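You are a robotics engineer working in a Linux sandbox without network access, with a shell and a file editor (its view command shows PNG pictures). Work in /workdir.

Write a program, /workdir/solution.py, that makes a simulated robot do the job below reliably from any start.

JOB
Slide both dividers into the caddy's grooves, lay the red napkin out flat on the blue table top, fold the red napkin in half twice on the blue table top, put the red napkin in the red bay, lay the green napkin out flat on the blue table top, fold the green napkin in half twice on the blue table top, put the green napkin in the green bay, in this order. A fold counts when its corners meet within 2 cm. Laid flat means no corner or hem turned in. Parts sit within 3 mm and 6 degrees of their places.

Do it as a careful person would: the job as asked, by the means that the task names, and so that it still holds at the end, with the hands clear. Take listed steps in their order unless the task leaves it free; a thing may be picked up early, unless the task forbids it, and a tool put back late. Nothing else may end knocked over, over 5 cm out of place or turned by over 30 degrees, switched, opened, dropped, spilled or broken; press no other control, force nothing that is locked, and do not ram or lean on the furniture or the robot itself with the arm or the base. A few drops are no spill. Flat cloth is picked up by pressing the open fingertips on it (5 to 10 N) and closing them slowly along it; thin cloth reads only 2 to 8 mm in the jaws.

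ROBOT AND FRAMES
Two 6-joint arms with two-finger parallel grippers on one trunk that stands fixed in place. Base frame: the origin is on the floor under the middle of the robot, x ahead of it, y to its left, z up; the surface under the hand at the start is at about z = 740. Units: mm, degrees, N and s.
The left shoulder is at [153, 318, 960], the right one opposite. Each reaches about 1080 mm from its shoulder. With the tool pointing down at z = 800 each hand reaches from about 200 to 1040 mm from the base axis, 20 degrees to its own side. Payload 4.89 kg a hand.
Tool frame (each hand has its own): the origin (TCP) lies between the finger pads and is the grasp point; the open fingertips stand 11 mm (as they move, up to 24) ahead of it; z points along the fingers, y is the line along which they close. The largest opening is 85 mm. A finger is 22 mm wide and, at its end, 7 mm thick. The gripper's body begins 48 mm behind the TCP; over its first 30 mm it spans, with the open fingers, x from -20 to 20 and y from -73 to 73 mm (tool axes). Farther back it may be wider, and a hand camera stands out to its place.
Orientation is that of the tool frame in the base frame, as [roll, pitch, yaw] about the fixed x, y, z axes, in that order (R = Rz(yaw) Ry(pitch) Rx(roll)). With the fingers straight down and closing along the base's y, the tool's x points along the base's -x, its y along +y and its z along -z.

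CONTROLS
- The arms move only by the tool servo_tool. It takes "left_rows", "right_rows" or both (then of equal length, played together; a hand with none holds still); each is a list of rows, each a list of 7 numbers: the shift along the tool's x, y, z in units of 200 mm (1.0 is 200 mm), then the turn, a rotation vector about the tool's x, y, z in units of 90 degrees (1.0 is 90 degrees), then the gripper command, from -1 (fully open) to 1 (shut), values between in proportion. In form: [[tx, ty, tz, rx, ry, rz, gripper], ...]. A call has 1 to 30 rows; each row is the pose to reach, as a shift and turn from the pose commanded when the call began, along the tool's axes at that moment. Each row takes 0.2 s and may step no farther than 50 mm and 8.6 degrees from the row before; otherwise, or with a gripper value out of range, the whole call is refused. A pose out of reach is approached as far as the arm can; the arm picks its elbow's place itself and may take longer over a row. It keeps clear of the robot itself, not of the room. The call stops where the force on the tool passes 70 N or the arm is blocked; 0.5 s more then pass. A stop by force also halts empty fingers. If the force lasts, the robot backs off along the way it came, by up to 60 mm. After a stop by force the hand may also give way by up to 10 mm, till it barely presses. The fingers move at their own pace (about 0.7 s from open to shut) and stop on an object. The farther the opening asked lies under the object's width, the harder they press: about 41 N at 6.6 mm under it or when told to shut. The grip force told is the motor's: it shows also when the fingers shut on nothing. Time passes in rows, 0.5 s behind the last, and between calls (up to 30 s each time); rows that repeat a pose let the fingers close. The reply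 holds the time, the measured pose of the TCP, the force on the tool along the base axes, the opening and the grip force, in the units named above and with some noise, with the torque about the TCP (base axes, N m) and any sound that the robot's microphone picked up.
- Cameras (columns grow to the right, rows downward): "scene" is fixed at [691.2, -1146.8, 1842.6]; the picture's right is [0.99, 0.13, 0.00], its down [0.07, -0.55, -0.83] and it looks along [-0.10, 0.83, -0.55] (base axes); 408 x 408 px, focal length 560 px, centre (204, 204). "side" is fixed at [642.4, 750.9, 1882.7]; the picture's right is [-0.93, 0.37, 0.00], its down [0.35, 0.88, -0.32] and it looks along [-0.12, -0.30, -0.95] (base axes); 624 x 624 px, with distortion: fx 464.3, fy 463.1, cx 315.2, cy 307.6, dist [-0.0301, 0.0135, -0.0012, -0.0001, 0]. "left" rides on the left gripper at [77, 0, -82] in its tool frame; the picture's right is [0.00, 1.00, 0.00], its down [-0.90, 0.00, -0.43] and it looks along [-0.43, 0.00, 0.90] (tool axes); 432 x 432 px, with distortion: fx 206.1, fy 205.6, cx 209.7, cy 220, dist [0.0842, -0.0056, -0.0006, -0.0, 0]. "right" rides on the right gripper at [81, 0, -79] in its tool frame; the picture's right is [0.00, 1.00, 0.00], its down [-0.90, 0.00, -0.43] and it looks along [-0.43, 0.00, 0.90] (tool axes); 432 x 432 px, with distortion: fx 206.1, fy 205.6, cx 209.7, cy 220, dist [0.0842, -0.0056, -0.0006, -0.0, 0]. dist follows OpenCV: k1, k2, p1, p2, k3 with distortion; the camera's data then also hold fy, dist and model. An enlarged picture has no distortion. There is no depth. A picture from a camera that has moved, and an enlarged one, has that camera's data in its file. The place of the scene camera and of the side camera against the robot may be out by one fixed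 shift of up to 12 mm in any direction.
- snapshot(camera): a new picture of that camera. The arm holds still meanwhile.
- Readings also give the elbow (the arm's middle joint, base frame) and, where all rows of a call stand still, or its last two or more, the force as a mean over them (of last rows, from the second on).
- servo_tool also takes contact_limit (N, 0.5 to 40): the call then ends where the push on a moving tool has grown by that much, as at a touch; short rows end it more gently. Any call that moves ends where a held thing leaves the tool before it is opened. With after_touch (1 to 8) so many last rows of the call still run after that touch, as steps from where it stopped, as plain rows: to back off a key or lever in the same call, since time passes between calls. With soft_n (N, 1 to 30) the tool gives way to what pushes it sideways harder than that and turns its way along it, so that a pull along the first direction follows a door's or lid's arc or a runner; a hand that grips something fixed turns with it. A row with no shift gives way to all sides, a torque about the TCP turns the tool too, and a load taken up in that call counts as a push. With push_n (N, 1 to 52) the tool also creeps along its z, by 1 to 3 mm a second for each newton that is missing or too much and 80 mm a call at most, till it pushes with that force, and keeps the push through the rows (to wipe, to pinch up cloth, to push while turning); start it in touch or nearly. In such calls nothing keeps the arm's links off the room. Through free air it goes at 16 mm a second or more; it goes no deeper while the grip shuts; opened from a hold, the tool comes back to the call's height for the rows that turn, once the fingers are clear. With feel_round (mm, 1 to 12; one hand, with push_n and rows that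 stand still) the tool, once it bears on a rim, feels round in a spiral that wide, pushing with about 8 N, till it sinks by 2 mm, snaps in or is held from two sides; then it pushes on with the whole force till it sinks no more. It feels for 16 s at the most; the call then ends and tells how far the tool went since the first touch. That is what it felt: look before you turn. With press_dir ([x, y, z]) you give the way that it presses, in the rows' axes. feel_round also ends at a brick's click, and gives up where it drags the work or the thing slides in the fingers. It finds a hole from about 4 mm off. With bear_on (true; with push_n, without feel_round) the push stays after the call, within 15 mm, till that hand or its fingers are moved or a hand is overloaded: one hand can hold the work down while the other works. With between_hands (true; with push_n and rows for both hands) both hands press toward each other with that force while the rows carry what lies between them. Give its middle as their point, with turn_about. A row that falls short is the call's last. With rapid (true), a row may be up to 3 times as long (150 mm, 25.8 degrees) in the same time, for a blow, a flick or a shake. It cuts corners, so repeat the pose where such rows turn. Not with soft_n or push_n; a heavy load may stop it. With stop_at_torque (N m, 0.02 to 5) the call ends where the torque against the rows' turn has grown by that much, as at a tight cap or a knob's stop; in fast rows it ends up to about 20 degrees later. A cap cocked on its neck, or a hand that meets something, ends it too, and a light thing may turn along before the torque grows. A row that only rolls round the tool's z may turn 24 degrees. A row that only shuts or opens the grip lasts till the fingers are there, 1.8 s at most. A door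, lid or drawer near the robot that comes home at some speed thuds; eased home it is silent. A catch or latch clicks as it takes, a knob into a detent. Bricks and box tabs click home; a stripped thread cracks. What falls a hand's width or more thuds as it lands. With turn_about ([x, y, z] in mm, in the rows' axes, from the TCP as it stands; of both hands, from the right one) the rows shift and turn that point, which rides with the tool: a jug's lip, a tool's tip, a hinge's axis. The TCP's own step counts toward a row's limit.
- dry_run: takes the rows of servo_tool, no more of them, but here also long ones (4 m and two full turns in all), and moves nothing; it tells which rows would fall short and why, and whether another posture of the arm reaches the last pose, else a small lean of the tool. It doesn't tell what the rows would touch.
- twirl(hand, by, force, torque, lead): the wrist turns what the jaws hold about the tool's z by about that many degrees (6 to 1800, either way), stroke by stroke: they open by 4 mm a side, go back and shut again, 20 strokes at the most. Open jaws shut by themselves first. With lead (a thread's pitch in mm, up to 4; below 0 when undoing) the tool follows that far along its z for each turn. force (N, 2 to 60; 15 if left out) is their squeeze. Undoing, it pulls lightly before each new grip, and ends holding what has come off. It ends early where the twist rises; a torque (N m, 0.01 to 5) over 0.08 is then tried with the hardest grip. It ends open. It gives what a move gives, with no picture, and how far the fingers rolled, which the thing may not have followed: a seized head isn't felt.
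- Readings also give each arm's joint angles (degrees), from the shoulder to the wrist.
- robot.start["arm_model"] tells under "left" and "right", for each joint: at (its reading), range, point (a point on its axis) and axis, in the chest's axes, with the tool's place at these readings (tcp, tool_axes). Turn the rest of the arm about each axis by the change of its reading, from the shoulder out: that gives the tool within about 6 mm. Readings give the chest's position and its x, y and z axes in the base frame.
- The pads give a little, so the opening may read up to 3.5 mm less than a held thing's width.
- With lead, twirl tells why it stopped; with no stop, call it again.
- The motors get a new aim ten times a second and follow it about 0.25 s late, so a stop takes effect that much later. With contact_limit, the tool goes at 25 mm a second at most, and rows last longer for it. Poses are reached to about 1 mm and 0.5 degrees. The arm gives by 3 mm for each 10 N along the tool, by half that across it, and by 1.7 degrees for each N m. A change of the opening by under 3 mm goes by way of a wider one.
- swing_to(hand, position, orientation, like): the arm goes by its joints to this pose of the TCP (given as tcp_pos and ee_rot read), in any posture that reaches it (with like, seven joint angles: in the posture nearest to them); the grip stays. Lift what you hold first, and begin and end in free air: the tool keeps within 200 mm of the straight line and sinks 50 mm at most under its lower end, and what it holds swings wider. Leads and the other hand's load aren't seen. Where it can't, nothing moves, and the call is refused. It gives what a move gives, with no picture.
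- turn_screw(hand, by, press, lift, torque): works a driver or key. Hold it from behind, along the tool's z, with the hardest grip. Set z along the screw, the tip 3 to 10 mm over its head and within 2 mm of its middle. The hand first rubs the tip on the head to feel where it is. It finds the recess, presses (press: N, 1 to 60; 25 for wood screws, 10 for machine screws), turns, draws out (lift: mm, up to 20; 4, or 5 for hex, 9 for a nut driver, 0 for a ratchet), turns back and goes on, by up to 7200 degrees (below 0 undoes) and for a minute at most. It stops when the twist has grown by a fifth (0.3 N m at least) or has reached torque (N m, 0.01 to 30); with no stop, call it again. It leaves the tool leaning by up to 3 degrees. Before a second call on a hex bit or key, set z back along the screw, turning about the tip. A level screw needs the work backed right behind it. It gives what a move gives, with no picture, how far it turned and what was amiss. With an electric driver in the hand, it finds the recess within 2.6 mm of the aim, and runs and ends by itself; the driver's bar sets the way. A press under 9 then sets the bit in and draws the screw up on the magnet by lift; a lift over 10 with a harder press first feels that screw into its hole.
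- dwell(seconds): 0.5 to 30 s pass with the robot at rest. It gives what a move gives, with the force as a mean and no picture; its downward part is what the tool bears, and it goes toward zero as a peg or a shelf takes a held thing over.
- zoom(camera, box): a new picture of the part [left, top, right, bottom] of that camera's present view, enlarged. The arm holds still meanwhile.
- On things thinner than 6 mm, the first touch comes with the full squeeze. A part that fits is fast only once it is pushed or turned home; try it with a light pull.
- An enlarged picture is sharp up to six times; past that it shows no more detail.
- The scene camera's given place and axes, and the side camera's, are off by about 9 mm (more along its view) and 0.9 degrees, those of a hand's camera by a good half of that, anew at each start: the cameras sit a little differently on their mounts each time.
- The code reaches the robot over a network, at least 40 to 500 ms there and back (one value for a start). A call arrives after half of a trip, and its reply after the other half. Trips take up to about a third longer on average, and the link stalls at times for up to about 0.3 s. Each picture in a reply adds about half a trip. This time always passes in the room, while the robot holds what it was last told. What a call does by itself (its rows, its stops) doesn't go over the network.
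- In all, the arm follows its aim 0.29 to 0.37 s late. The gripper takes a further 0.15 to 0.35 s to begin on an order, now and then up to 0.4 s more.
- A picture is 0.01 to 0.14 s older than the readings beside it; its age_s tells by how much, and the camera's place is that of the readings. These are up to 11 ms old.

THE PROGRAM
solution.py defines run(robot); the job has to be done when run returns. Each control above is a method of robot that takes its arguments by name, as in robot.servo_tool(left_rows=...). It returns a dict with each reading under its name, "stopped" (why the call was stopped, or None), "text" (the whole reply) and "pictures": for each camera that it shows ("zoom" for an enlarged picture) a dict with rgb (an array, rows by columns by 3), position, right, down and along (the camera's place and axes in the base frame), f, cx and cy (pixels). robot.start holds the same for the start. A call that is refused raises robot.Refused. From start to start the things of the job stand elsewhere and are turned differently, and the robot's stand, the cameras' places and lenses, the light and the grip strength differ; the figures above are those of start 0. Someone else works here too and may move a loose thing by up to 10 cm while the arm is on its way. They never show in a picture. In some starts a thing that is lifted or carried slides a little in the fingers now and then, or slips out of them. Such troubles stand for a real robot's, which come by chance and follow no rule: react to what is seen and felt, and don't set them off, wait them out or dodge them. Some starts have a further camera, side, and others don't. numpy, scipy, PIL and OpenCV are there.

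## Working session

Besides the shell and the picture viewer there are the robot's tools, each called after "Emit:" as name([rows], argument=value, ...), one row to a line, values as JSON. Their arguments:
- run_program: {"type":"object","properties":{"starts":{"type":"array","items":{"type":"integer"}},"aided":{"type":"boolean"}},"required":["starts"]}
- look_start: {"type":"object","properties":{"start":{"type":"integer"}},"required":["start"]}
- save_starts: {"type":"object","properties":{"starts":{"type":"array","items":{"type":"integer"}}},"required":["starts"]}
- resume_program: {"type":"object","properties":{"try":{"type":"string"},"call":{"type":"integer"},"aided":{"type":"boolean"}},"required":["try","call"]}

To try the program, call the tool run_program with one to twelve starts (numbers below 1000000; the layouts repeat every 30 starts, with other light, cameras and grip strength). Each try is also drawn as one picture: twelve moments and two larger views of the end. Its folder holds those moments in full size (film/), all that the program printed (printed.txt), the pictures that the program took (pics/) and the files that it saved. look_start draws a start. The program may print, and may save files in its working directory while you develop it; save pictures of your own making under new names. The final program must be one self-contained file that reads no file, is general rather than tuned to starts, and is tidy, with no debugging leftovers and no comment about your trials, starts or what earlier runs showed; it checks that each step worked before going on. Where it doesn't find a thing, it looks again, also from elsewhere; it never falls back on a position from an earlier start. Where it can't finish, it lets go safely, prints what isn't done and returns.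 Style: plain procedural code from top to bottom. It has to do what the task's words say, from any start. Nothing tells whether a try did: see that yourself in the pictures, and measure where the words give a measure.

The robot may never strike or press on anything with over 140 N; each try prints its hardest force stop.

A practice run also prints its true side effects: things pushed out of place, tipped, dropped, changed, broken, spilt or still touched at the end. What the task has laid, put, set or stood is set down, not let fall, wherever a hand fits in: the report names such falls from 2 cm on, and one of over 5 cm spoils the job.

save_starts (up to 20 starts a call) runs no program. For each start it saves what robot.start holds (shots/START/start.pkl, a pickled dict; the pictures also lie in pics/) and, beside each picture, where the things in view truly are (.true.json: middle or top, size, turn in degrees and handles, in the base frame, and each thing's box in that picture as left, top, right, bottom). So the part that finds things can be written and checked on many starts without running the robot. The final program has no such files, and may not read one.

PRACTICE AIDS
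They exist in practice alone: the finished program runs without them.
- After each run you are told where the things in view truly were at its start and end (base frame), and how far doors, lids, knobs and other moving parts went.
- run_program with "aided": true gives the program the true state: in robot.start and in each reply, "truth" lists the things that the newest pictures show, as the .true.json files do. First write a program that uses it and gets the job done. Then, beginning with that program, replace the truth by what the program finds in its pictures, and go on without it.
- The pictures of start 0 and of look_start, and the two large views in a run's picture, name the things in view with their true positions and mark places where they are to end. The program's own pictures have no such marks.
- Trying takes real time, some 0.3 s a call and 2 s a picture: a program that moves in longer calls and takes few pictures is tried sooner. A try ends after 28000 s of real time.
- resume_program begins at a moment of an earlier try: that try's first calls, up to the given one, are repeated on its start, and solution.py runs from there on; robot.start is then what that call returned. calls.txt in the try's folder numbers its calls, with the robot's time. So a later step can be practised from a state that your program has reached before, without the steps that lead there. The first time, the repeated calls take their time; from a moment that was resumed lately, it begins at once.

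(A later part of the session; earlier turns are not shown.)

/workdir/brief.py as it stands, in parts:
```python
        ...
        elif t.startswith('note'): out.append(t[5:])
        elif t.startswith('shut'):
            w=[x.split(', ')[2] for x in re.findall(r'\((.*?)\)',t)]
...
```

View /workdir/v/a.png

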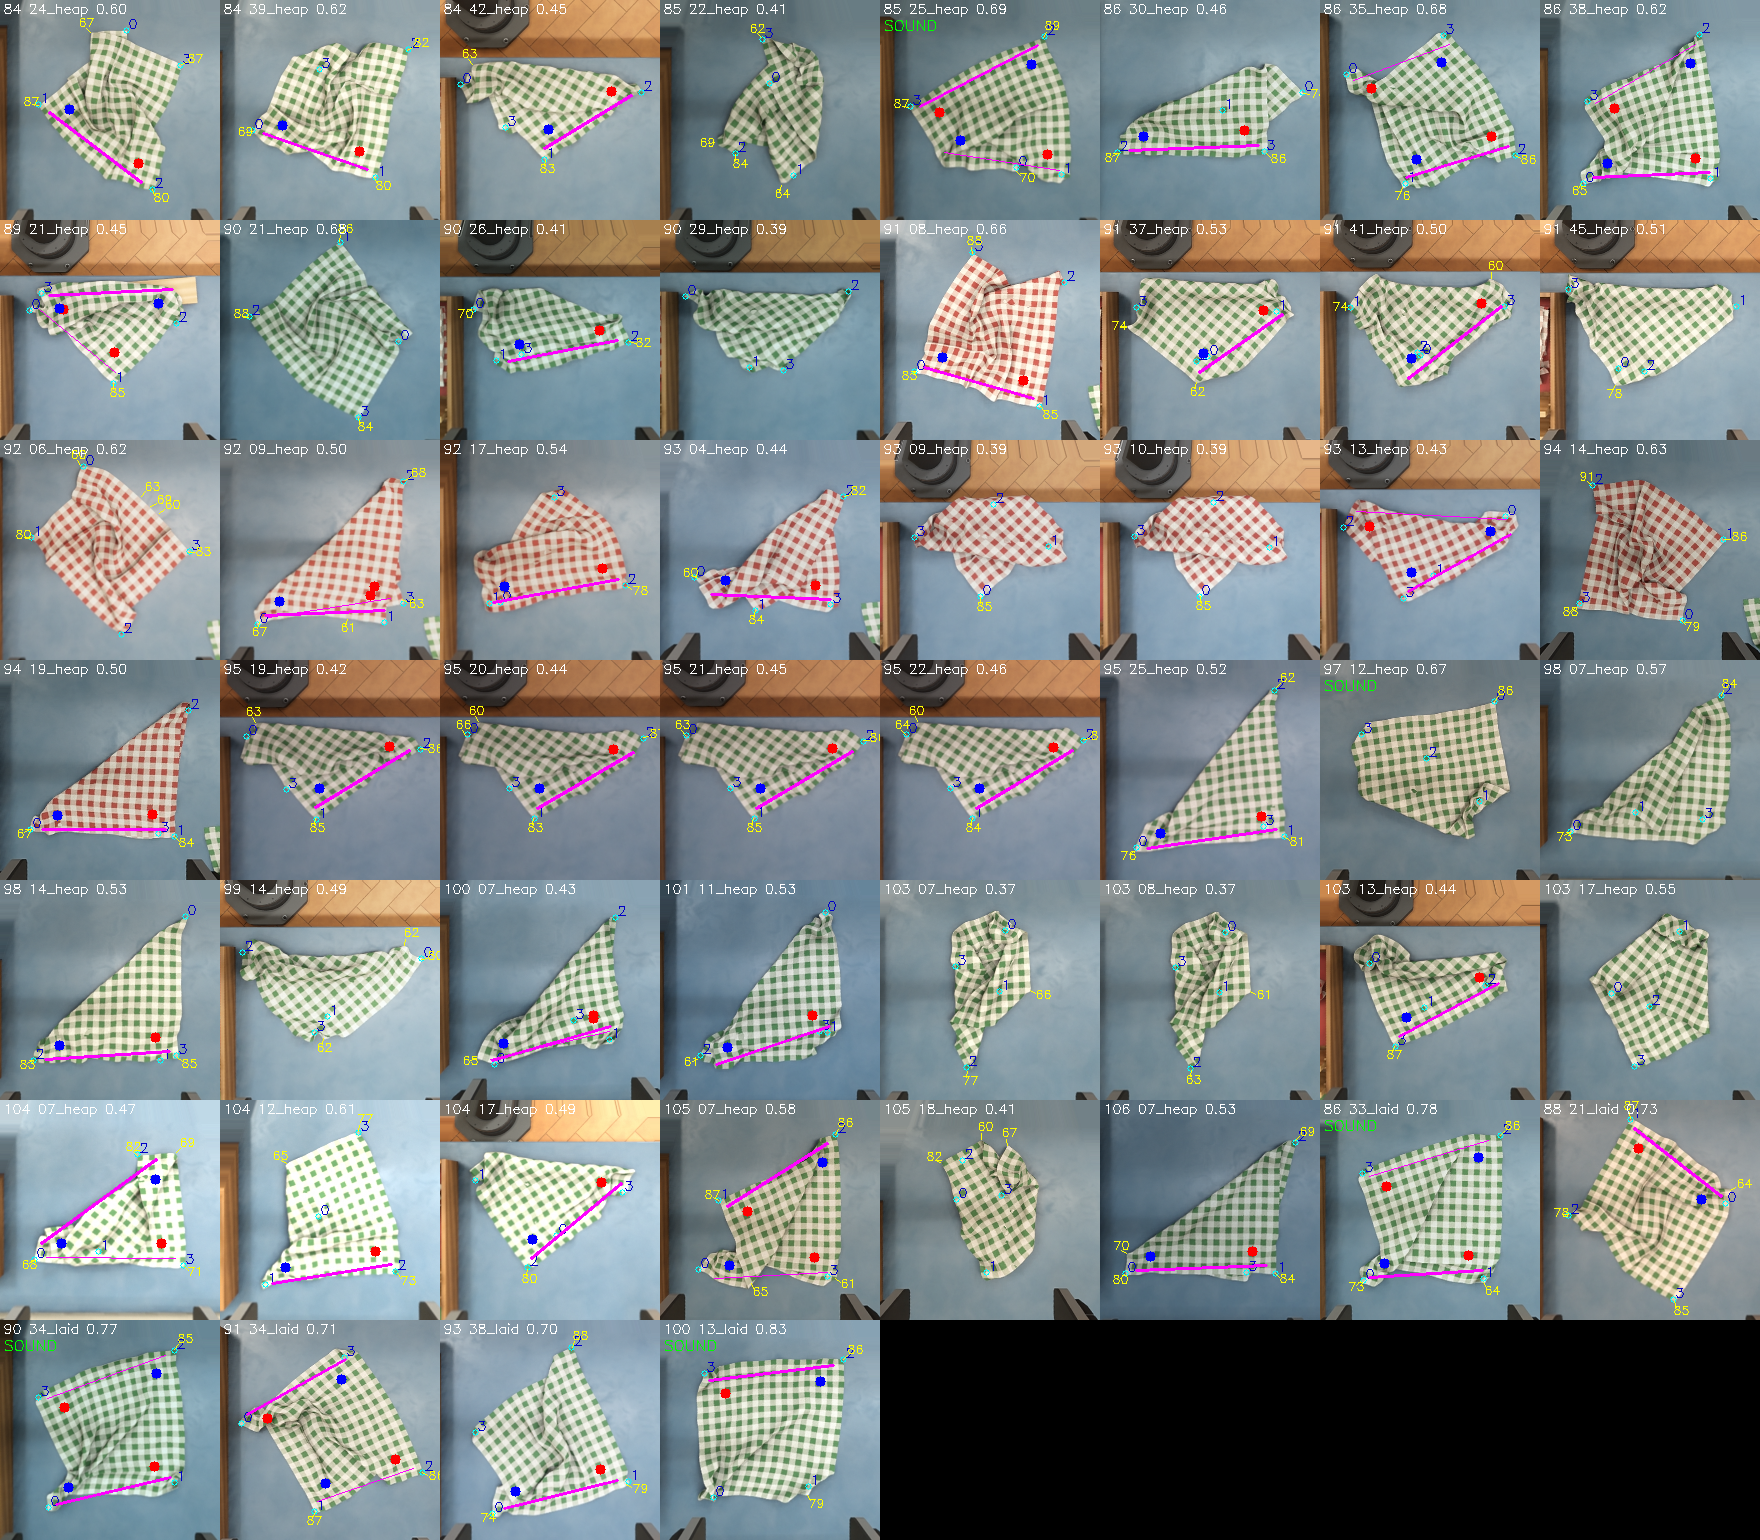

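Emit:
run_program(starts=[108,109,110,111,112,113,114,115,116,117,118,119], aided=true)

```text
start 108: the program ran to its end; ended at 907 s after 384 calls; force stops 0; side effects: napkin green is still touched; picture: runs/064_start108/film.png
truly, at the start (base frame, mm): divider middle [566.0, 296.0, 766.0], turned -96.0 degrees; divider middle [649.0, 297.0, 766.0], turned -111.0 degrees; red napkin middle [475.0, 701.0, 759.0], its own corners [[462.0, 781.0, 741.0], [390.0, 681.0, 764.0], [434.0, 593.0, 741.0], [567.0, 773.0, 741.0]], 31% lying open; blue table top top [608.0, 380.0, 740.0], turned -90.0 degrees; red bay top [463.0, 45.0, 746.0], turned -90.0 degrees; green napkin middle [695.0, 690.0, 757.0], its own corners [[692.0, 796.0, 759.0], [682.0, 703.0, 741.0], [690.0, 562.0, 741.0], [730.0, 737.0, 741.0]], 25% lying open; green bay top [715.0, 45.0, 746.0], turned -90.0 degrees; table caddy middle [589.0, 45.0, 762.0], turned -90.0 degrees
truly, at the end (base frame, mm): divider middle [567.0, 44.0, 772.0], turned -90.0 degrees; divider middle [612.0, 45.0, 772.0], turned -90.0 degrees; red napkin middle [446.0, 53.0, 773.0], its own corners [[430.0, 58.0, 747.0], [396.0, -9.0, 747.0], [436.0, 32.0, 747.0], [529.0, 103.0, 747.0]], 20% lying open; blue table top top [608.0, 380.0, 740.0], turned -90.0 degrees; red bay top [463.0, 45.0, 746.0], turned -90.0 degrees; green napkin middle [427.0, 369.0, 749.0], its own corners [[427.0, 473.0, 751.0], [557.0, 367.0, 754.0], [391.0, 209.0, 741.0], [430.0, 415.0, 741.0]], 40% lying open; green bay top [715.0, 45.0, 746.0], turned -90.0 degrees; table caddy middle [589.0, 45.0, 762.0], turned -90.0 degrees
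truly, parts that move: light switch rocker turns from -7 (shut) to 7 (open) degrees: 7 at the start, 7 to 7 on the way, 7 at the end
cap

start 109: the program ran to its end; ended at 714 s after 333 calls; force stops 0; side effects: none; picture: runs/064_start109/film.png
truly, at the start (base frame, mm): divider middle [589.0, 355.0, 766.0], turned -69.0 degrees; divider middle [691.0, 359.0, 766.0], turned -69.0 degrees; red napkin middle [475.0, 701.0, 759.0], its own corners [[462.0, 781.0, 741.0], [390.0, 681.0, 764.0], [434.0, 593.0, 741.0], [567.0, 773.0, 741.0]], 31% lying open; blue table top top [608.0, 380.0, 740.0], turned -90.0 degrees; red bay top [463.0, 45.0, 746.0], turned -90.0 degrees; green napkin middle [695.0, 690.0, 757.0], its own corners [[692.0, 796.0, 759.0], [682.0, 703.0, 741.0], [690.0, 562.0, 741.0], [730.0, 737.0, 741.0]], 25% lying open; green bay top [715.0, 45.0, 746.0], turned -90.0 degrees; table caddy middle [589.0, 45.0, 762.0], turned -90.0 degrees
truly, at the end (base frame, mm): divider middle [566.0, 44.0, 772.0], turned -90.0 degrees; divider middle [610.0, 45.0, 772.0], turned -90.0 degrees; red napkin middle [455.0, 43.0, 771.0], its own corners [[378.0, 76.0, 768.0], [444.0, 3.0, 747.0], [461.0, 22.0, 747.0], [531.0, 90.0, 747.0]], 18% lying open; blue table top top [608.0, 380.0, 740.0], turned -90.0 degrees; red bay top [463.0, 45.0, 746.0], turned -90.0 degrees; green napkin middle [549.0, 331.0, 742.0], its own corners [[668.0, 159.0, 741.0], [714.0, 458.0, 742.0], [419.0, 490.0, 753.0], [378.0, 212.0, 745.0]], 96% lying open; green bay top [715.0, 45.0, 746.0], turned -90.0 degrees
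cap

start 110: the program ran to its end; ended at 730 s after 304 calls; force stops 0; side effects: none; picture: runs/064_start110/film.png
truly, at the start (base frame, mm): divider middle [619.0, 345.0, 766.0], turned -98.0 degrees; divider middle [553.0, 311.0, 766.0], turned -80.0 degrees; red napkin middle [475.0, 701.0, 759.0], its own corners [[462.0, 781.0, 741.0], [390.0, 681.0, 764.0], [434.0, 593.0, 741.0], [567.0, 773.0, 741.0]], 31% lying open; blue table top top [608.0, 380.0, 740.0], turned -90.0 degrees; red bay top [463.0, 45.0, 746.0], turned -90.0 degrees; green napkin middle [695.0, 690.0, 757.0], its own corners [[692.0, 796.0, 759.0], [682.0, 703.0, 741.0], [690.0, 562.0, 741.0], [730.0, 737.0, 741.0]], 25% lying open; green bay top [715.0, 45.0, 746.0], turned -90.0 degrees; table caddy middle [589.0, 45.0, 762.0], turned -90.0 degrees
truly, at the end (base frame, mm): divider middle [612.0, 43.0, 772.0], turned -90.0 degrees; divider middle [568.0, 44.0, 772.0], turned -90.0 degrees; red napkin middle [449.0, 45.0, 771.0], its own corners [[438.0, 97.0, 747.0], [385.0, -9.0, 747.0], [383.0, -6.0, 757.0], [528.0, 61.0, 747.0]], 22% lying open; blue table top top [608.0, 380.0, 740.0], turned -90.0 degrees; red bay top [464.0, 43.0, 746.0], turned -90.0 degrees; green napkin middle [651.0, 465.0, 747.0], its own corners [[501.0, 570.0, 746.0], [692.0, 501.0, 756.0], [579.0, 348.0, 741.0], [653.0, 461.0, 757.0]], 36% lying open; green bay top [716.0, 44.0, 746.0], turned -90.0 degrees; table caddy middle [590.0, 43.0, 762.0], turned -90.0 degrees
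truly, parts that move: light switch rocker turns from -7 (shut) to 7 (open) degrees: 7 at the start, 7 to 7 on the way, 7 at the end
cap

start 111: the program ran to its end; ended at 673 s after 333 calls; force stops 0; side effects: napkin green is still touched; picture: runs/064_start111/film.png
truly, at the start (base frame, mm): divider middle [595.0, 299.0, 766.0], turned -75.0 degrees; divider middle [697.0, 354.0, 766.0], turned -88.0 degrees; red napkin middle [474.0, 701.0, 759.0], its own corners [[462.0, 781.0, 741.0], [390.0, 682.0, 764.0], [434.0, 594.0, 741.0], [567.0, 773.0, 741.0]], 31% lying open; blue table top top [608.0, 380.0, 740.0], turned -90.0 degrees; red bay top [463.0, 45.0, 746.0], turned -90.0 degrees; green napkin middle [695.0, 691.0, 757.0], its own corners [[692.0, 796.0, 759.0], [681.0, 703.0, 741.0], [689.0, 562.0, 741.0], [729.0, 737.0, 741.0]], 25% lying open; green bay top [715.0, 45.0, 746.0], turned -90.0 degrees; table caddy middle [589.0, 45.0, 762.0], turned -90.0 degrees
truly, at the end (base frame, mm): divider middle [567.0, 44.0, 772.0], turned -90.0 degrees; divider middle [612.0, 45.0, 772.0], turned -90.0 degrees; red napkin middle [450.0, 54.0, 774.0], its own corners [[373.0, 89.0, 755.0], [455.0, 45.0, 747.0], [472.0, 20.0, 747.0], [510.0, 66.0, 747.0]], 18% lying open; blue table top top [608.0, 380.0, 740.0], turned -90.0 degrees; red bay top [463.0, 45.0, 746.0], turned -90.0 degrees; green napkin middle [762.0, 336.0, 962.0], its own corners [[757.0, 202.0, 988.0], [766.0, 313.0, 817.0], [755.0, 464.0, 984.0], [700.0, 335.0, 921.0]], 24% lying open; green bay top [715.0, 45.0, 746.0], turned -90.0 degrees; table caddy middle [589.0, 45.0, 762.0], turned -90.0 degrees
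cap

start 112: the program ran to its end; ended at 799 s after 363 calls; force stops 0; side effects: napkin green is still touched; picture: runs/064_start112/film.png
truly, at the start (base frame, mm): divider middle [593.0, 271.0, 766.0], turned -97.0 degrees; divider middle [651.0, 321.0, 766.0], turned -89.0 degrees; red napkin middle [475.0, 701.0, 759.0], its own corners [[462.0, 781.0, 741.0], [390.0, 681.0, 764.0], [434.0, 593.0, 741.0], [567.0, 773.0, 741.0]], 31% lying open; blue table top top [608.0, 380.0, 740.0], turned -90.0 degrees; red bay top [463.0, 45.0, 746.0], turned -90.0 degrees; green napkin middle [695.0, 690.0, 757.0], its own corners [[692.0, 796.0, 759.0], [682.0, 703.0, 741.0], [690.0, 562.0, 741.0], [730.0, 737.0, 741.0]], 25% lying open; green bay top [715.0, 45.0, 746.0], turned -90.0 degrees; table caddy middle [589.0, 45.0, 762.0], turned -90.0 degrees; light switch rocker middle [884.0, -200.0, 1143.0], turned to 7.0 degrees (shut -7.0, open 7.0)
truly, at the end (base frame, mm): divider middle [566.0, 44.0, 772.0], turned -90.0 degrees; divider middle [610.0, 44.0, 772.0], turned -90.0 degrees; red napkin middle [448.0, 47.0, 770.0], its own corners [[366.0, 13.0, 770.0], [439.0, -5.0, 747.0], [437.0, 59.0, 747.0], [535.0, 71.0, 749.0]], 20% lying open; blue table top top [608.0, 380.0, 740.0], turned -90.0 degrees; red bay top [462.0, 45.0, 746.0], turned -90.0 degrees; green napkin middle [438.0, 343.0, 747.0], its own corners [[377.0, 504.0, 748.0], [529.0, 336.0, 745.0], [399.0, 202.0, 745.0], [551.0, 295.0, 755.0]], 38% lying open; green bay top [714.0, 45.0, 746.0], turned -90.0 degrees; table caddy middle [588.0, 45.0, 762.0], turned -90.0 degrees
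truly, parts that move: light switch rocker turns from -7 (shut) to 7 (open) degrees: 7 at the start, 7 to 7 on the way, 7 at the end
cap

start 113: the program ran to its end; ended at 691 s after 304 calls; force stops 0; side effects: napkin green is still touched; picture: runs/064_start113/film.png
truly, at the start (base frame, mm): divider middle [604.0, 288.0, 766.0], turned -88.0 degrees; divider middle [690.0, 375.0, 766.0], turned -107.0 degrees; red napkin middle [474.0, 701.0, 759.0], its own corners [[462.0, 781.0, 741.0], [390.0, 682.0, 764.0], [434.0, 594.0, 741.0], [567.0, 773.0, 741.0]], 31% lying open; blue table top top [608.0, 380.0, 740.0], turned -90.0 degrees; red bay top [463.0, 45.0, 746.0], turned -90.0 degrees; green napkin middle [695.0, 691.0, 757.0], its own corners [[692.0, 796.0, 759.0], [681.0, 703.0, 741.0], [689.0, 562.0, 741.0], [729.0, 737.0, 741.0]], 25% lying open; green bay top [715.0, 45.0, 746.0], turned -90.0 degrees; table caddy middle [589.0, 45.0, 762.0], turned -90.0 degrees
truly, at the end (base frame, mm): divider middle [567.0, 45.0, 772.0], turned -90.0 degrees; divider middle [612.0, 46.0, 772.0], turned -90.0 degrees; red napkin middle [455.0, 39.0, 772.0], its own corners [[377.0, 27.0, 747.0], [443.0, 21.0, 747.0], [436.0, 35.0, 747.0], [535.0, 73.0, 748.0]], 20% lying open; blue table top top [608.0, 380.0, 740.0], turned -90.0 degrees; red bay top [463.0, 45.0, 746.0], turned -90.0 degrees; green napkin middle [663.0, 368.0, 745.0], its own corners [[744.0, 242.0, 744.0], [556.0, 298.0, 741.0], [506.0, 492.0, 741.0], [758.0, 486.0, 740.0]], 64% lying open; green bay top [715.0, 45.0, 746.0], turned -90.0 degrees; table caddy middle [589.0, 45.0, 762.0], turned -90.0 degrees
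cap

start 114: the program ran to its end; ended at 838 s after 348 calls; force stops 1, the hardest at 70 N; side effects: napkin green is still touched; picture: runs/064_start114/film.png
truly, at the start (base frame, mm): divider middle [608.0, 389.0, 766.0], turned -98.0 degrees; divider middle [673.0, 290.0, 766.0], turned -96.0 degrees; red napkin middle [475.0, 701.0, 759.0], its own corners [[462.0, 781.0, 741.0], [390.0, 681.0, 764.0], [434.0, 593.0, 741.0], [567.0, 773.0, 741.0]], 31% lying open; blue table top top [608.0, 380.0, 740.0], turned -90.0 degrees; red bay top [463.0, 45.0, 746.0], turned -90.0 degrees; green napkin middle [695.0, 690.0, 757.0], its own corners [[692.0, 796.0, 759.0], [682.0, 703.0, 741.0], [690.0, 562.0, 741.0], [730.0, 737.0, 741.0]], 25% lying open; green bay top [715.0, 45.0, 746.0], turned -90.0 degrees; table caddy middle [589.0, 45.0, 762.0], turned -90.0 degrees; light switch rocker middle [884.0, -200.0, 1143.0], turned to 7.0 degrees (shut -7.0, open 7.0)
truly, at the end (base frame, mm): divider middle [566.0, 44.0, 772.0], turned -90.0 degrees; divider middle [611.0, 45.0, 772.0], turned -90.0 degrees; red napkin middle [447.0, 53.0, 773.0], its own corners [[381.0, 79.0, 746.0], [398.0, 16.0, 748.0], [391.0, 4.0, 761.0], [534.0, 82.0, 747.0]], 20% lying open; blue table top top [608.0, 380.0, 740.0], turned -90.0 degrees; red bay top [463.0, 45.0, 746.0], turned -90.0 degrees; green napkin middle [608.0, 308.0, 947.0], its own corners [[633.0, 492.0, 1007.0], [558.0, 365.0, 793.0], [597.0, 132.0, 962.0], [631.0, 233.0, 887.0]], 22% lying open; green bay top [715.0, 45.0, 746.0], turned -90.0 degrees; table caddy middle [589.0, 45.0, 762.0], turned -90.0 degrees
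truly, parts that move: light switch rocker turns from -7 (shut) to 7 (open) degrees: 7 at the start, 7 to 7 on the way, 7 at the end
cap

start 115: the program ran to its end; ended at 674 s after 302 calls; force stops 0; side effects: none; picture: runs/064_start115/film.png
truly, at the start (base frame, mm): divider middle [571.0, 373.0, 766.0], turned -123.0 degrees; divider middle [674.0, 315.0, 766.0], turned -100.0 degrees; red napkin middle [474.0, 701.0, 759.0], its own corners [[462.0, 781.0, 741.0], [390.0, 682.0, 764.0], [434.0, 594.0, 741.0], [567.0, 773.0, 741.0]], 31% lying open; blue table top top [608.0, 380.0, 740.0], turned -90.0 degrees; red bay top [463.0, 45.0, 746.0], turned -90.0 degrees; green napkin middle [695.0, 691.0, 757.0], its own corners [[692.0, 796.0, 759.0], [681.0, 703.0, 741.0], [689.0, 562.0, 741.0], [729.0, 737.0, 741.0]], 25% lying open; green bay top [715.0, 45.0, 746.0], turned -90.0 degrees; table caddy middle [589.0, 45.0, 762.0], turned -90.0 degrees; light switch rocker middle [885.0, -200.0, 1143.0], turned to 7.0 degrees (shut -7.0, open 7.0)
truly, at the end (base frame, mm): divider middle [566.0, 44.0, 772.0], turned -90.0 degrees; divider middle [611.0, 46.0, 772.0], turned -90.0 degrees; red napkin middle [448.0, 56.0, 771.0], its own corners [[424.0, 94.0, 747.0], [443.0, -3.0, 748.0], [431.0, 39.0, 749.0], [517.0, 67.0, 747.0]], 19% lying open; blue table top top [608.0, 380.0, 740.0], turned -90.0 degrees; red bay top [463.0, 45.0, 746.0], turned -90.0 degrees; green napkin middle [648.0, 371.0, 743.0], its own corners [[514.0, 533.0, 743.0], [488.0, 244.0, 741.0], [786.0, 239.0, 748.0], [800.0, 482.0, 755.0]], 89% lying open; green bay top [715.0, 45.0, 746.0], turned -90.0 degrees; table caddy middle [589.0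, 45.0, 762.0], turned -90.0 degrees
truly, parts that move: light switch rocker turns from -7 (shut) to 7 (open) degrees: 7 at the start, 7 to 7 on the way, 7 at the end
cap

start 116: the program ran to its end; ended at 868 s after 380 calls; force stops 0; side effects: napkin green is still touched; picture: runs/064_start116/film.png
truly, at the start (base frame, mm): divider middle [558.0, 348.0, 766.0], turned -94.0 degrees; divider middle [668.0, 269.0, 766.0], turned -70.0 degrees; red napkin middle [475.0, 701.0, 759.0], its own corners [[462.0, 781.0, 741.0], [390.0, 681.0, 764.0], [434.0, 593.0, 741.0], [567.0, 773.0, 741.0]], 31% lying open; blue table top top [608.0, 380.0, 740.0], turned -90.0 degrees; red bay top [463.0, 45.0, 746.0], turned -90.0 degrees; green napkin middle [695.0, 690.0, 757.0], its own corners [[692.0, 796.0, 759.0], [682.0, 703.0, 741.0], [690.0, 562.0, 741.0], [730.0, 737.0, 741.0]], 25% lying open; green bay top [715.0, 45.0, 746.0], turned -90.0 degrees; table caddy middle [589.0, 45.0, 762.0], turned -90.0 degrees
truly, at the end (base frame, mm): 
truly, parts that move: light switch rocker turns from -7 (shut) to 7 (open) degrees: 7 at the start, 7 to 7 on the way, 7 at the end
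cap

start 117: the program ran to its end; ended at 651 s after 300 calls; force stops 0; side effects: napkin green is still touched; picture: runs/064_start117/film.png
truly, at the start (base frame, mm): divider middle [606.0, 308.0, 766.0], turned -84.0 degrees; divider middle [553.0, 380.0, 766.0], turned -99.0 degrees; red napkin middle [475.0, 701.0, 759.0], its own corners [[462.0, 781.0, 741.0], [390.0, 681.0, 764.0], [434.0, 593.0, 741.0], [567.0, 773.0, 741.0]], 31% lying open; blue table top top [608.0, 380.0, 740.0], turned -90.0 degrees; red bay top [463.0, 45.0, 746.0], turned -90.0 degrees; green napkin middle [695.0, 690.0, 757.0], its own corners [[692.0, 796.0, 759.0], [682.0, 703.0, 741.0], [690.0, 562.0, 741.0], [730.0, 737.0, 741.0]], 25% lying open; green bay top [715.0, 45.0, 746.0], turned -90.0 degrees; table caddy middle [589.0, 45.0, 762.0], turned -90.0 degrees; light switch rocker middle [884.0, -200.0, 1143.0], turned to 7.0 degrees (shut -7.0, open 7.0)
truly, at the end (base frame, mm): divider middle [611.0, 45.0, 772.0], turned -90.0 degrees; divider middle [567.0, 44.0, 772.0], turned -90.0 degrees; red napkin middle [446.0, 47.0, 775.0], its own corners [[354.0, 77.0, 756.0], [429.0, 26.0, 749.0], [449.0, 40.0, 747.0], [506.0, 107.0, 747.0]], 21% lying open; blue table top top [608.0, 380.0, 740.0], turned -90.0 degrees; red bay top [463.0, 45.0, 746.0], turned -90.0 degrees; green napkin middle [594.0, 422.0, 748.0], its own corners [[494.0, 323.0, 753.0], [579.0, 461.0, 741.0], [632.0, 508.0, 746.0], [584.0, 323.0, 741.0]], 36% lying open; green bay top [715.0, 45.0, 746.0], turned -90.0 degrees; table caddy middle [589.0, 45.0, 762.0], turned -90.0 degrees
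truly, parts that move: light switch rocker turns from -7 (shut) to 7 (open) degrees: 7 at the start, 7 to 7 on the way, 7 at the end
cap

start 118: the program ran to its end; ended at 681 s after 319 calls; force stops 0; side effects: none; picture: runs/064_start118/film.png
truly, at the start (base frame, mm): divider middle [558.0, 330.0, 766.0], turned -117.0 degrees; divider middle [686.0, 358.0, 766.0], turned -115.0 degrees; red napkin middle [475.0, 701.0, 759.0], its own corners [[462.0, 781.0, 741.0], [390.0, 681.0, 764.0], [434.0, 593.0, 741.0], [567.0, 773.0, 741.0]], 31% lying open; blue table top top [608.0, 380.0, 740.0], turned -90.0 degrees; red bay top [463.0, 45.0, 746.0], turned -90.0 degrees; green napkin middle [695.0, 690.0, 757.0], its own corners [[692.0, 796.0, 759.0], [682.0, 703.0, 741.0], [690.0, 562.0, 741.0], [730.0, 737.0, 741.0]], 25% lying open; green bay top [715.0, 45.0, 746.0], turned -90.0 degrees; table caddy middle [589.0, 45.0, 762.0], turned -90.0 degrees; light switch rocker middle [884.0, -200.0, 1143.0], turned to 7.0 degrees (shut -7.0, open 7.0)
truly, at the end (base frame, mm): divider middle [566.0, 45.0, 772.0], turned -90.0 degrees; divider middle [611.0, 44.0, 772.0], turned -90.0 degrees; red napkin middle [455.0, 50.0, 771.0], its own corners [[371.0, 109.0, 747.0], [410.0, -12.0, 748.0], [417.0, 2.0, 747.0], [538.0, 58.0, 747.0]], 21% lying open; blue table top top [608.0, 380.0, 740.0], turned -90.0 degrees; red bay top [463.0, 45.0, 746.0], turned -90.0 degrees; green napkin middle [555.0, 366.0, 746.0], its own corners [[391.0, 450.0, 741.0], [411.0, 330.0, 748.0], [705.0, 334.0, 742.0], [661.0, 491.0, 748.0]], 61% lying open; green bay top [715.0, 45.0, 746.0], turned -90.0 degrees
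truly, parts that move: light switch rocker turns from -7 (shut) to 7 (open) degrees: 7 at the start, 7 to 7 on the way, 7 at the end
cap

start 119: the program ran to its end; ended at 752 s after 355 calls; force stops 0; side effects: napkin green is still touched; picture: runs/064_start119/film.png
truly, at the start (base frame, mm): divider middle [560.0, 312.0, 766.0], turned -109.0 degrees; divider middle [691.0, 285.0, 766.0], turned -95.0 degrees; red napkin middle [475.0, 701.0, 759.0], its own corners [[462.0, 781.0, 741.0], [390.0, 681.0, 764.0], [434.0, 593.0, 741.0], [567.0, 773.0, 741.0]], 31% lying open; blue table top top [608.0, 380.0, 740.0], turned -90.0 degrees; red bay top [463.0, 45.0, 746.0], turned -90.0 degrees; green napkin middle [695.0, 690.0, 757.0], its own corners [[692.0, 796.0, 759.0], [682.0, 703.0, 741.0], [690.0, 562.0, 741.0], [730.0, 737.0, 741.0]], 25% lying open; green bay top [715.0, 45.0, 746.0], turned -90.0 degrees; table caddy middle [589.0, 45.0, 762.0], turned -90.0 degrees
truly, at the end (base frame, mm): divider middle [567.0, 44.0, 772.0], turned -90.0 degrees; divider middle [610.0, 44.0, 772.0], turned -90.0 degrees; red napkin middle [452.0, 52.0, 768.0], its own corners [[399.0, 81.0, 747.0], [436.0, 21.0, 747.0], [417.0, 33.0, 749.0], [537.0, 78.0, 747.0]], 22% lying open; blue table top top [608.0, 380.0, 740.0], turned -90.0 degrees; red bay top [463.0, 45.0, 746.0], turned -90.0 degrees; green napkin middle [580.0, 360.0, 994.0], its own corners [[569.0, 403.0, 1108.0], [633.0, 372.0, 944.0], [601.0, 307.0, 814.0], [655.0, 361.0, 918.0]], 9% lying open; green bay top [715.0, 45.0, 746.0], turned -90.0 degrees
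truly, parts that move: light switch rocker turns from -7 (shut) to 7 (open) degrees: 7 at the start, 7 to 7 on the way, 7 at the end
cap
```

```bash
cd /workdir; sed -i "s/elif t.startswith('shut'):/elif t.startswith('shut') and 0:/" brief.py; python3 brief.py 064 | cut -c1-520; for s in 109 110 111 113 114 115 117 118 119; do echo "#$s"; grep -E "STATE" runs/064_start$s/log.txt | head -6 | cut -c7-120; done
```

```text
#108g 01_heap@477:.26 r160 hems[98. 81.] t0.18/0.34 02_draw:.32 g16/52/45 03_kite:.25 L346 [139.  90.] 04_tria:.38 sharp 05_laid:.82 r90 FAR30 STOP:slip 06_laid:.75 r150 NEAR30 07_laid:.81 r180 FAR30 STOP:slip PUT STOP:slip 
     08_heap@813:.46 r213 hems[74. 48.] t0.70/0.72 g62/22/0 09_kite:.13 L284 [58. 88.] 10_tria:.43 sharp
#109g 01_heap@180:.26 r157 hems[98. 81.] t0.18/0.33 02_draw:.32 g16/52/45 03_kite:.24 L356 [51. 71.] 04_tria:.58 sharp 05_laid:.89 r173 FAR30 06_laid:.85 r79 NEAR42 PUT 07_laid:.78 r312 FAR30 08_laid:.85 r103 hems[218. 285.] t0.74/0.75 g16/52/45 09_kite:.21 L326 [0. 0.] 10_tria:.51 sharp 11_laid:.92 r170 NEAR42
#110g 01_heap@218:.26 r160 hems[100.  81.] t0.20/0.34 02_draw:.32 g16/52/45 03_kite:.22 L350 [37. 53.] 04_tria:.55 sharp 05_laid:.94 r196 NEAR42 06_laid:1.03 r0 SMOOTH hems[ 58. 272.] t0.80/0.81 g40/40/0 07_kite:.2 L333 [113.  37.] 08_tria:.45 sharp 
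     09_heap@617:.51 r251 FAR30 STOP:slip PUT 
     10_heap@716:.37 r234 hems[68. 67.] t0.31/0.37
#111g 01_heap@186:.26 r161 hems[100.  81.] t0.18/0.32 02_draw:.32 g16/52/45 03_kite:.25 L343 [76. 76.] 04_tria:.67 sharp 05_laid:.76 r138 NEAR42 06_laid:1.03 r4 SMOOTH hems[132. 287.] t0.77/0.77 g40/40/0 PUT 
     07_heap@439:.27 r168 hems[0. 0.] t0.59/0.44 g40/40/0 08_kite:.24 L295 [0. 0.] 09_tria:.5 sharp 
     10_heap@564:.27 r164 hems[40. 60.] t0.12/0.26 11_draw:.31 g40/40/0 STOP:slip PUT 
     12_heap@622:.18 r112 hems[0. 0.] t0.15/0.16 g40/40/0 13_kite:.17 L281 [63. 63.]
#112g 01_heap@203:.26 r161 hems[98. 81.] t0.16/0.32 02_draw:.32 g16/52/45 03_kite:.2 L319 [60. 73.] 04_tria:.55 sharp 05_laid:.91 r222 NEAR42 06_laid:1.04 r0 SMOOTH hems[287. 288.] t0.76/0.77 g40/40/0 PUT 07_laid:.99 r76 NEAR42 08_laid:.98 r80 FAR42 09_laid:.93 r9 NEAR42 10_laid:.91 r36 FAR42 11_laid:.91 r53 NEAR42 12_laid:.9 r62 hems[0. 0.] t0.67/0.74 g40/40/0 13_kite:.19 L315 [45. 42.]
#113g 01_heap@208:.27 r162 hems[100.  81.] t0.20/0.35 02_draw:.32 g16/52/45 03_kite:.29 L352 [0. 0.] 04_tria:.46 sharp 05_laid:.86 r204 NEAR30 06_laid:.79 r449 FAR42 07_laid:.99 r16 SMOOTH hems[285. 285.] t0.79/0.80 g40/40/0 08_kite:.27 L342 [0. 0.] 09_tria:.43 sharp 10_laid:.72 r341 FAR30
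#114g 01_heap@314:.27 r161 hems[100.  81.] t0.18/0.34 02_draw:.32 g16/52/45 03_kite:.21 L304 [0. 0.] 04_tria:.82 sharp 05_laid:.98 r65 FAR42 06_laid:.97 r109 FAR42 07_laid:.84 r195 NEAR42 08_laid:.81 r174 NEAR30 STOP:force STOP:reach rightjoint 3 at its end  09_laid:.74 r257 hems[0. 0.] t0.80/0.69 g40/40/0 10_kite:.28 L366 [0. 0.]
#115g 01_heap@257:.26 r162 hems[100.  81.] t0.17/0.32 02_draw:.32 g16/52/45 03_kite:.29 L371 [101. 132.] 04_tria:.39 sharp 
     05_heap@428:.51 r129 FAR30 
     06_heap@487:.53 r343 FAR30 
     07_heap@549:.5 r318 hems[216.  52.] t0.39/0.64 g58/18/-45 08_kite:.28 L382 [ 22. 108.] 09_tria:.45 blunt
#116g 01_heap@392:.27 r161 hems[100.  80.] t0.19/0.38 02_draw:.31 g16/52/45 STOP:slip PUT 
     03_heap@448:.27 r166 hems[113.  39.] t0.73/0.64 g58/18/-45 04_kite:.22 L354 [75. 31.] 05_tria:.44 blunt 06_laid:.9 r260 NEAR42 07_laid:1.03 r1 SMOOTH hems[287. 274.] t0.81/0.81 g40/40/0 08_kite:.22 L333 [46. 87.] 09_tria:.48 sharp 10_laid:1.03 r4 SMOOTH hems[285. 288.] t0.79/0.79 g40/40/0 11_kite:.36 L339 [0. 0.] 12_tria:.62 sharp 13_laid:.97 r33 SMOOTH hems[262. 287.] t0.78/0.80 g40/40/0 14_kite:.36 L336 [0. 0.]
#117g 01_heap@176:.27 r163 hems[100.  81.] t0.20/0.28 02_draw:.32 g16/52/45 03_kite:.2 L326 [78. 40.] 04_tria:.59 sharp 
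     05_heap@334:.61 r194 hems[198.  98.] t0.75/0.74 g58/18/-45 06_kite:.26 L363 [81. 90.] 07_tria:.57 sharp 08_laid:.98 r36 SMOOTH hems[286. 249.] t0.76/0.75 g40/40/0 09_kite:.4 L305 [0. 0.] 10_tria:.48 sharp STOP:slip PUT 
     11_heap@597:.38 r249 hems[57. 66.] t0.50/0.32 g62/22/0 12_kite:.22 L300 [0. 0.]
#118g 01_heap@187:.26 r161 hems[98. 80.] t0.18/0.34 02_draw:.32 g16/52/45 03_kite:.24 L348 [114.  78.] 04_tria:.41 sharp 05_laid:.85 r403 NEAR42 06_laid:1.03 r4 SMOOTH hems[ 79. 287.] t0.78/0.81 g40/40/0 07_kite:.24 L334 [30. 64.] 08_tria:.46 sharp 09_laid:.92 r165 FAR42 10_laid:.76 r534 NEAR30 STOP:reach rightjoint 3 at its end 
#119g 01_heap@192:.26 r159 hems[98. 81.] t0.18/0.36 02_draw:.32 g16/52/45 03_kite:.2 L340 [71. 42.] 04_tria:.44 sharp 05_laid:.82 r266 NEAR42 STOP:slip 06_laid:1.02 r12 SMOOTH hems[ 45. 276.] t0.78/0.78 g40/40/0 07_kite:.22 L335 [112.  95.] 08_tria:.5 sharp 09_laid:.87 r377 NEAR42 STOP:slip PUT 10_laid:.88 r252 FAR42 11_laid:.95 r53 NEAR42 PUT 
     12_heap@717:.26 r155 hems[48. 42.] t0.16/0.39 13_draw:.28 g62/22/0
#109
218 before1 [[552, 405, 789], [563, 367, 919], [540, 371, 1120], [590, 341, 901]] 333.0 1159.0 [1.9]
225 after1 [[531, 401, 785], [560, 366, 918], [538, 371, 1122], [546, 353, 902]] 338.0 1160.0 [1.9]
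256 before2 [[603, 147, 1015], [635, 356, 818], [630, 513, 1004], [607, 253, 882]] 367.0 1049.0 [1.9, 1.5]
263 after2 [[606, 142, 1012], [636, 352, 819], [631, 511, 1003], [601, 250, 885]] 370.0 1053.0 [1.9, 1.5]
293 before2 [[406, 252, 1029], [410, 480, 1035], [375, 471, 827], [446, 254, 915]] 300.0 1087.0 [2.3, 1.5]
300 after2 [[417, 249, 1031], [407, 479, 1038], [359, 464, 827], [447, 263, 918]] 302.0 1090.0 [2.3, 1.5]
#110
268 before1 [[553, 413, 812], [573, 377, 929], [525, 359, 1146], [567, 339, 945]] 339.0 1162.0 [1.9]
275 after1 [[546, 412, 803], [579, 369, 929], [523, 360, 1144], [558, 353, 923]] 346.0 1163.0 [1.9]
313 before2 [[612, 154, 1029], [604, 353, 827], [608, 486, 1034], [588, 265, 857]] 332.0 1043.0 [1.9, 2.0]
321 after2 [[673, 186, 1041], [623, 361, 819], [609, 490, 1031], [587, 264, 858]] 311.0 1050.0 [1.9, 2.0]
354 before2 [[445, 293, 1082], [405, 470, 1035], [380, 480, 815], [429, 212, 885]] 332.0 1086.0 [1.8, 2.0]
360 after2 [[443, 292, 1081], [404, 468, 1036], [373, 480, 812], [454, 247, 879]] 336.0 1084.0 [1.8, 2.0]
#111
230 before1 [[538, 388, 819], [614, 341, 938], [548, 356, 1119], [649, 395, 948]] 302.0 1162.0 [1.4]
236 after1 [[550, 382, 795], [607, 356, 917], [545, 359, 1116], [617, 380, 900]] 322.0 1155.0 [1.4]
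272 before2 [[640, 133, 957], [614, 377, 795], [613, 486, 960], [588, 239, 894]] 354.0 1034.0 [0.7, 1.5]
278 after2 [[634, 132, 949], [621, 380, 790], [619, 480, 954], [582, 237, 887]] 348.0 1027.0 [0.7, 1.5]
308 before2 [[492, 286, 1006], [411, 478, 1038], [388, 464, 834], [411, 208, 935]] 289.0 1075.0 [2.1, 1.5]
315 after2 [[494, 283, 1002], [411, 479, 1035], [394, 465, 831], [407, 204, 933]] 293.0 1073.0 [2.1, 1.5]
#113
252 before1 [[544, 370, 817], [620, 372, 937], [566, 332, 1144], [609, 409, 941]] 330.0 1162.0 [1.6]
258 after1 [[569, 398, 794], [583, 339, 925], [566, 334, 1120], [586, 415, 897]] 332.0 1153.0 [1.6]
295 before2 [[610, 165, 980], [612, 316, 838], [561, 461, 1020], [683, 311, 843]] 303.0 1031.0 [1.6, 1.7]
302 after2 [[610, 159, 986], [616, 318, 836], [561, 460, 1018], [676, 318, 831]] 307.0 1028.0 [1.6, 1.7]
339 before2 [[425, 254, 1044], [406, 246, 835], [319, 414, 847], [416, 459, 1050]] 303.0 1077.0 [2.1, 1.7]
346 after2 [[426, 256, 1040], [404, 242, 833], [321, 444, 832], [414, 457, 1052]] 307.0 1079.0 [2.1, 1.7]
#114
363 before1 [[539, 383, 828], [593, 351, 928], [532, 362, 1131], [631, 366, 947]] 304.0 1160.0 [1.7]
370 after1 [[554, 339, 799], [581, 357, 924], [536, 360, 1133], [633, 386, 906]] 335.0 1157.0 [1.7]
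408 before2 [[595, 163, 820], [625, 429, 788], [640, 467, 993], [570, 215, 1031]] 353.0 1039.0 [1.7, 10.3]
415 after2 [[616, 165, 813], [625, 440, 787], [639, 466, 994], [574, 213, 1024]] 352.0 1035.0 [1.7, 10.3]
465 before2 [[413, 465, 1052], [366, 523, 820], [409, 268, 774], [364, 232, 1056]] 375.0 1080.0 [1.8, 9.7]
472 after2 [[417, 461, 1052], [374, 528, 823], [417, 259, 767], [363, 255, 1040]] 349.0 1076.0 [1.8, 9.7]
#115
297 before1 [[591, 411, 792], [561, 390, 926], [524, 354, 1133], [520, 382, 901]] 352.0 1160.0 [1.5]
303 after1 [[592, 402, 792], [563, 383, 927], [523, 346, 1135], [523, 374, 902]] 354.0 1161.0 [1.5]
336 before2 [[624, 174, 999], [636, 321, 845], [614, 517, 1007], [605, 311, 831]] 343.0 1034.0 [2.1, 1.8]
344 after2 [[622, 177, 998], [639, 325, 842], [613, 517, 1007], [602, 313, 829]] 340.0 1032.0 [1.5, 1.8]
389 before2 [[421, 269, 1050], [409, 472, 1033], [336, 485, 833], [408, 462, 1029]] 318.0 1081.0 [3.2, 1.8]
395 after2 [[423, 266, 1043], [409, 468, 1030], [351, 490, 824], [404, 455, 1026]] 321.0 1075.0 [3.2, 1.8]
#117
220 before1 [[585, 389, 788], [629, 424, 934], [527, 395, 1128], [573, 343, 892]] 345.0 1160.0 [1.8]
226 after1 [[602, 373, 785], [641, 439, 937], [527, 396, 1127], [569, 357, 890]] 351.0 1159.0 [1.8]
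262 before2 [[683, 157, 940], [620, 387, 805], [645, 475, 995], [582, 214, 943]] 325.0 1043.0 [1.8, 2.0]
268 after2 [[676, 154, 938], [617, 388, 804], [645, 477, 993], [580, 213, 942]] 329.0 1042.0 [1.8, 2.0]
296 before2 [[495, 312, 997], [412, 490, 1031], [390, 423, 832], [385, 205, 995]] 289.0 1081.0 [1.8, 2.0]
302 after2 [[493, 306, 992], [416, 489, 1030], [397, 418, 831], [382, 200, 992]] 293.0 1080.0 [1.8, 2.0]
#118
225 before1 [[569, 424, 837], [566, 353, 927], [541, 386, 1122], [593, 309, 917]] 289.0 1160.0 [1.5]
232 after1 [[571, 392, 803], [571, 420, 926], [541, 394, 1128], [574, 336, 910]] 326.0 1161.0 [1.5]
274 before2 [[618, 184, 1017], [615, 336, 825], [610, 488, 995], [554, 256, 887]] 305.0 1046.0 [1.5, 1.9]
281 after2 [[617, 181, 1021], [629, 334, 828], [611, 489, 994], [565, 275, 851]] 309.0 1051.0 [1.5, 1.9]
313 before2 [[399, 263, 1057], [410, 480, 1038], [385, 502, 815], [389, 223, 865]] 340.0 1090.0 [1.5, 1.9]
319 after2 [[402, 264, 1057], [413, 481, 1042], [385, 500, 817], [400, 219, 868]] 337.0 1091.0 [2.3, 1.9]
#119
240 before1 [[585, 426, 809], [567, 417, 929], [522, 377, 1132], [577, 315, 931]] 333.0 1162.0 [1.5]
247 after1 [[587, 384, 785], [635, 434, 933], [524, 383, 1129], [574, 343, 890]] 350.0 1159.0 [1.5]
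282 before2 [[596, 185, 996], [625, 345, 821], [642, 495, 994], [579, 234, 956]] 313.0 1040.0 [1.5, 2.0]
290 after2 [[596, 185, 1000], [626, 339, 820], [646, 492, 991], [578, 234, 958]] 311.0 1044.0 [1.5, 2.0]
323 before2 [[395, 243, 1032], [407, 474, 1036], [380, 450, 827], [384, 183, 947]] 305.0 1081.0 [2.1, 2.0]
329 after2 [[389, 244, 1037], [416, 478, 1034], [382, 443, 824], [378, 179, 954]] 312.0 1085.0 [2.1, 2.0]
```

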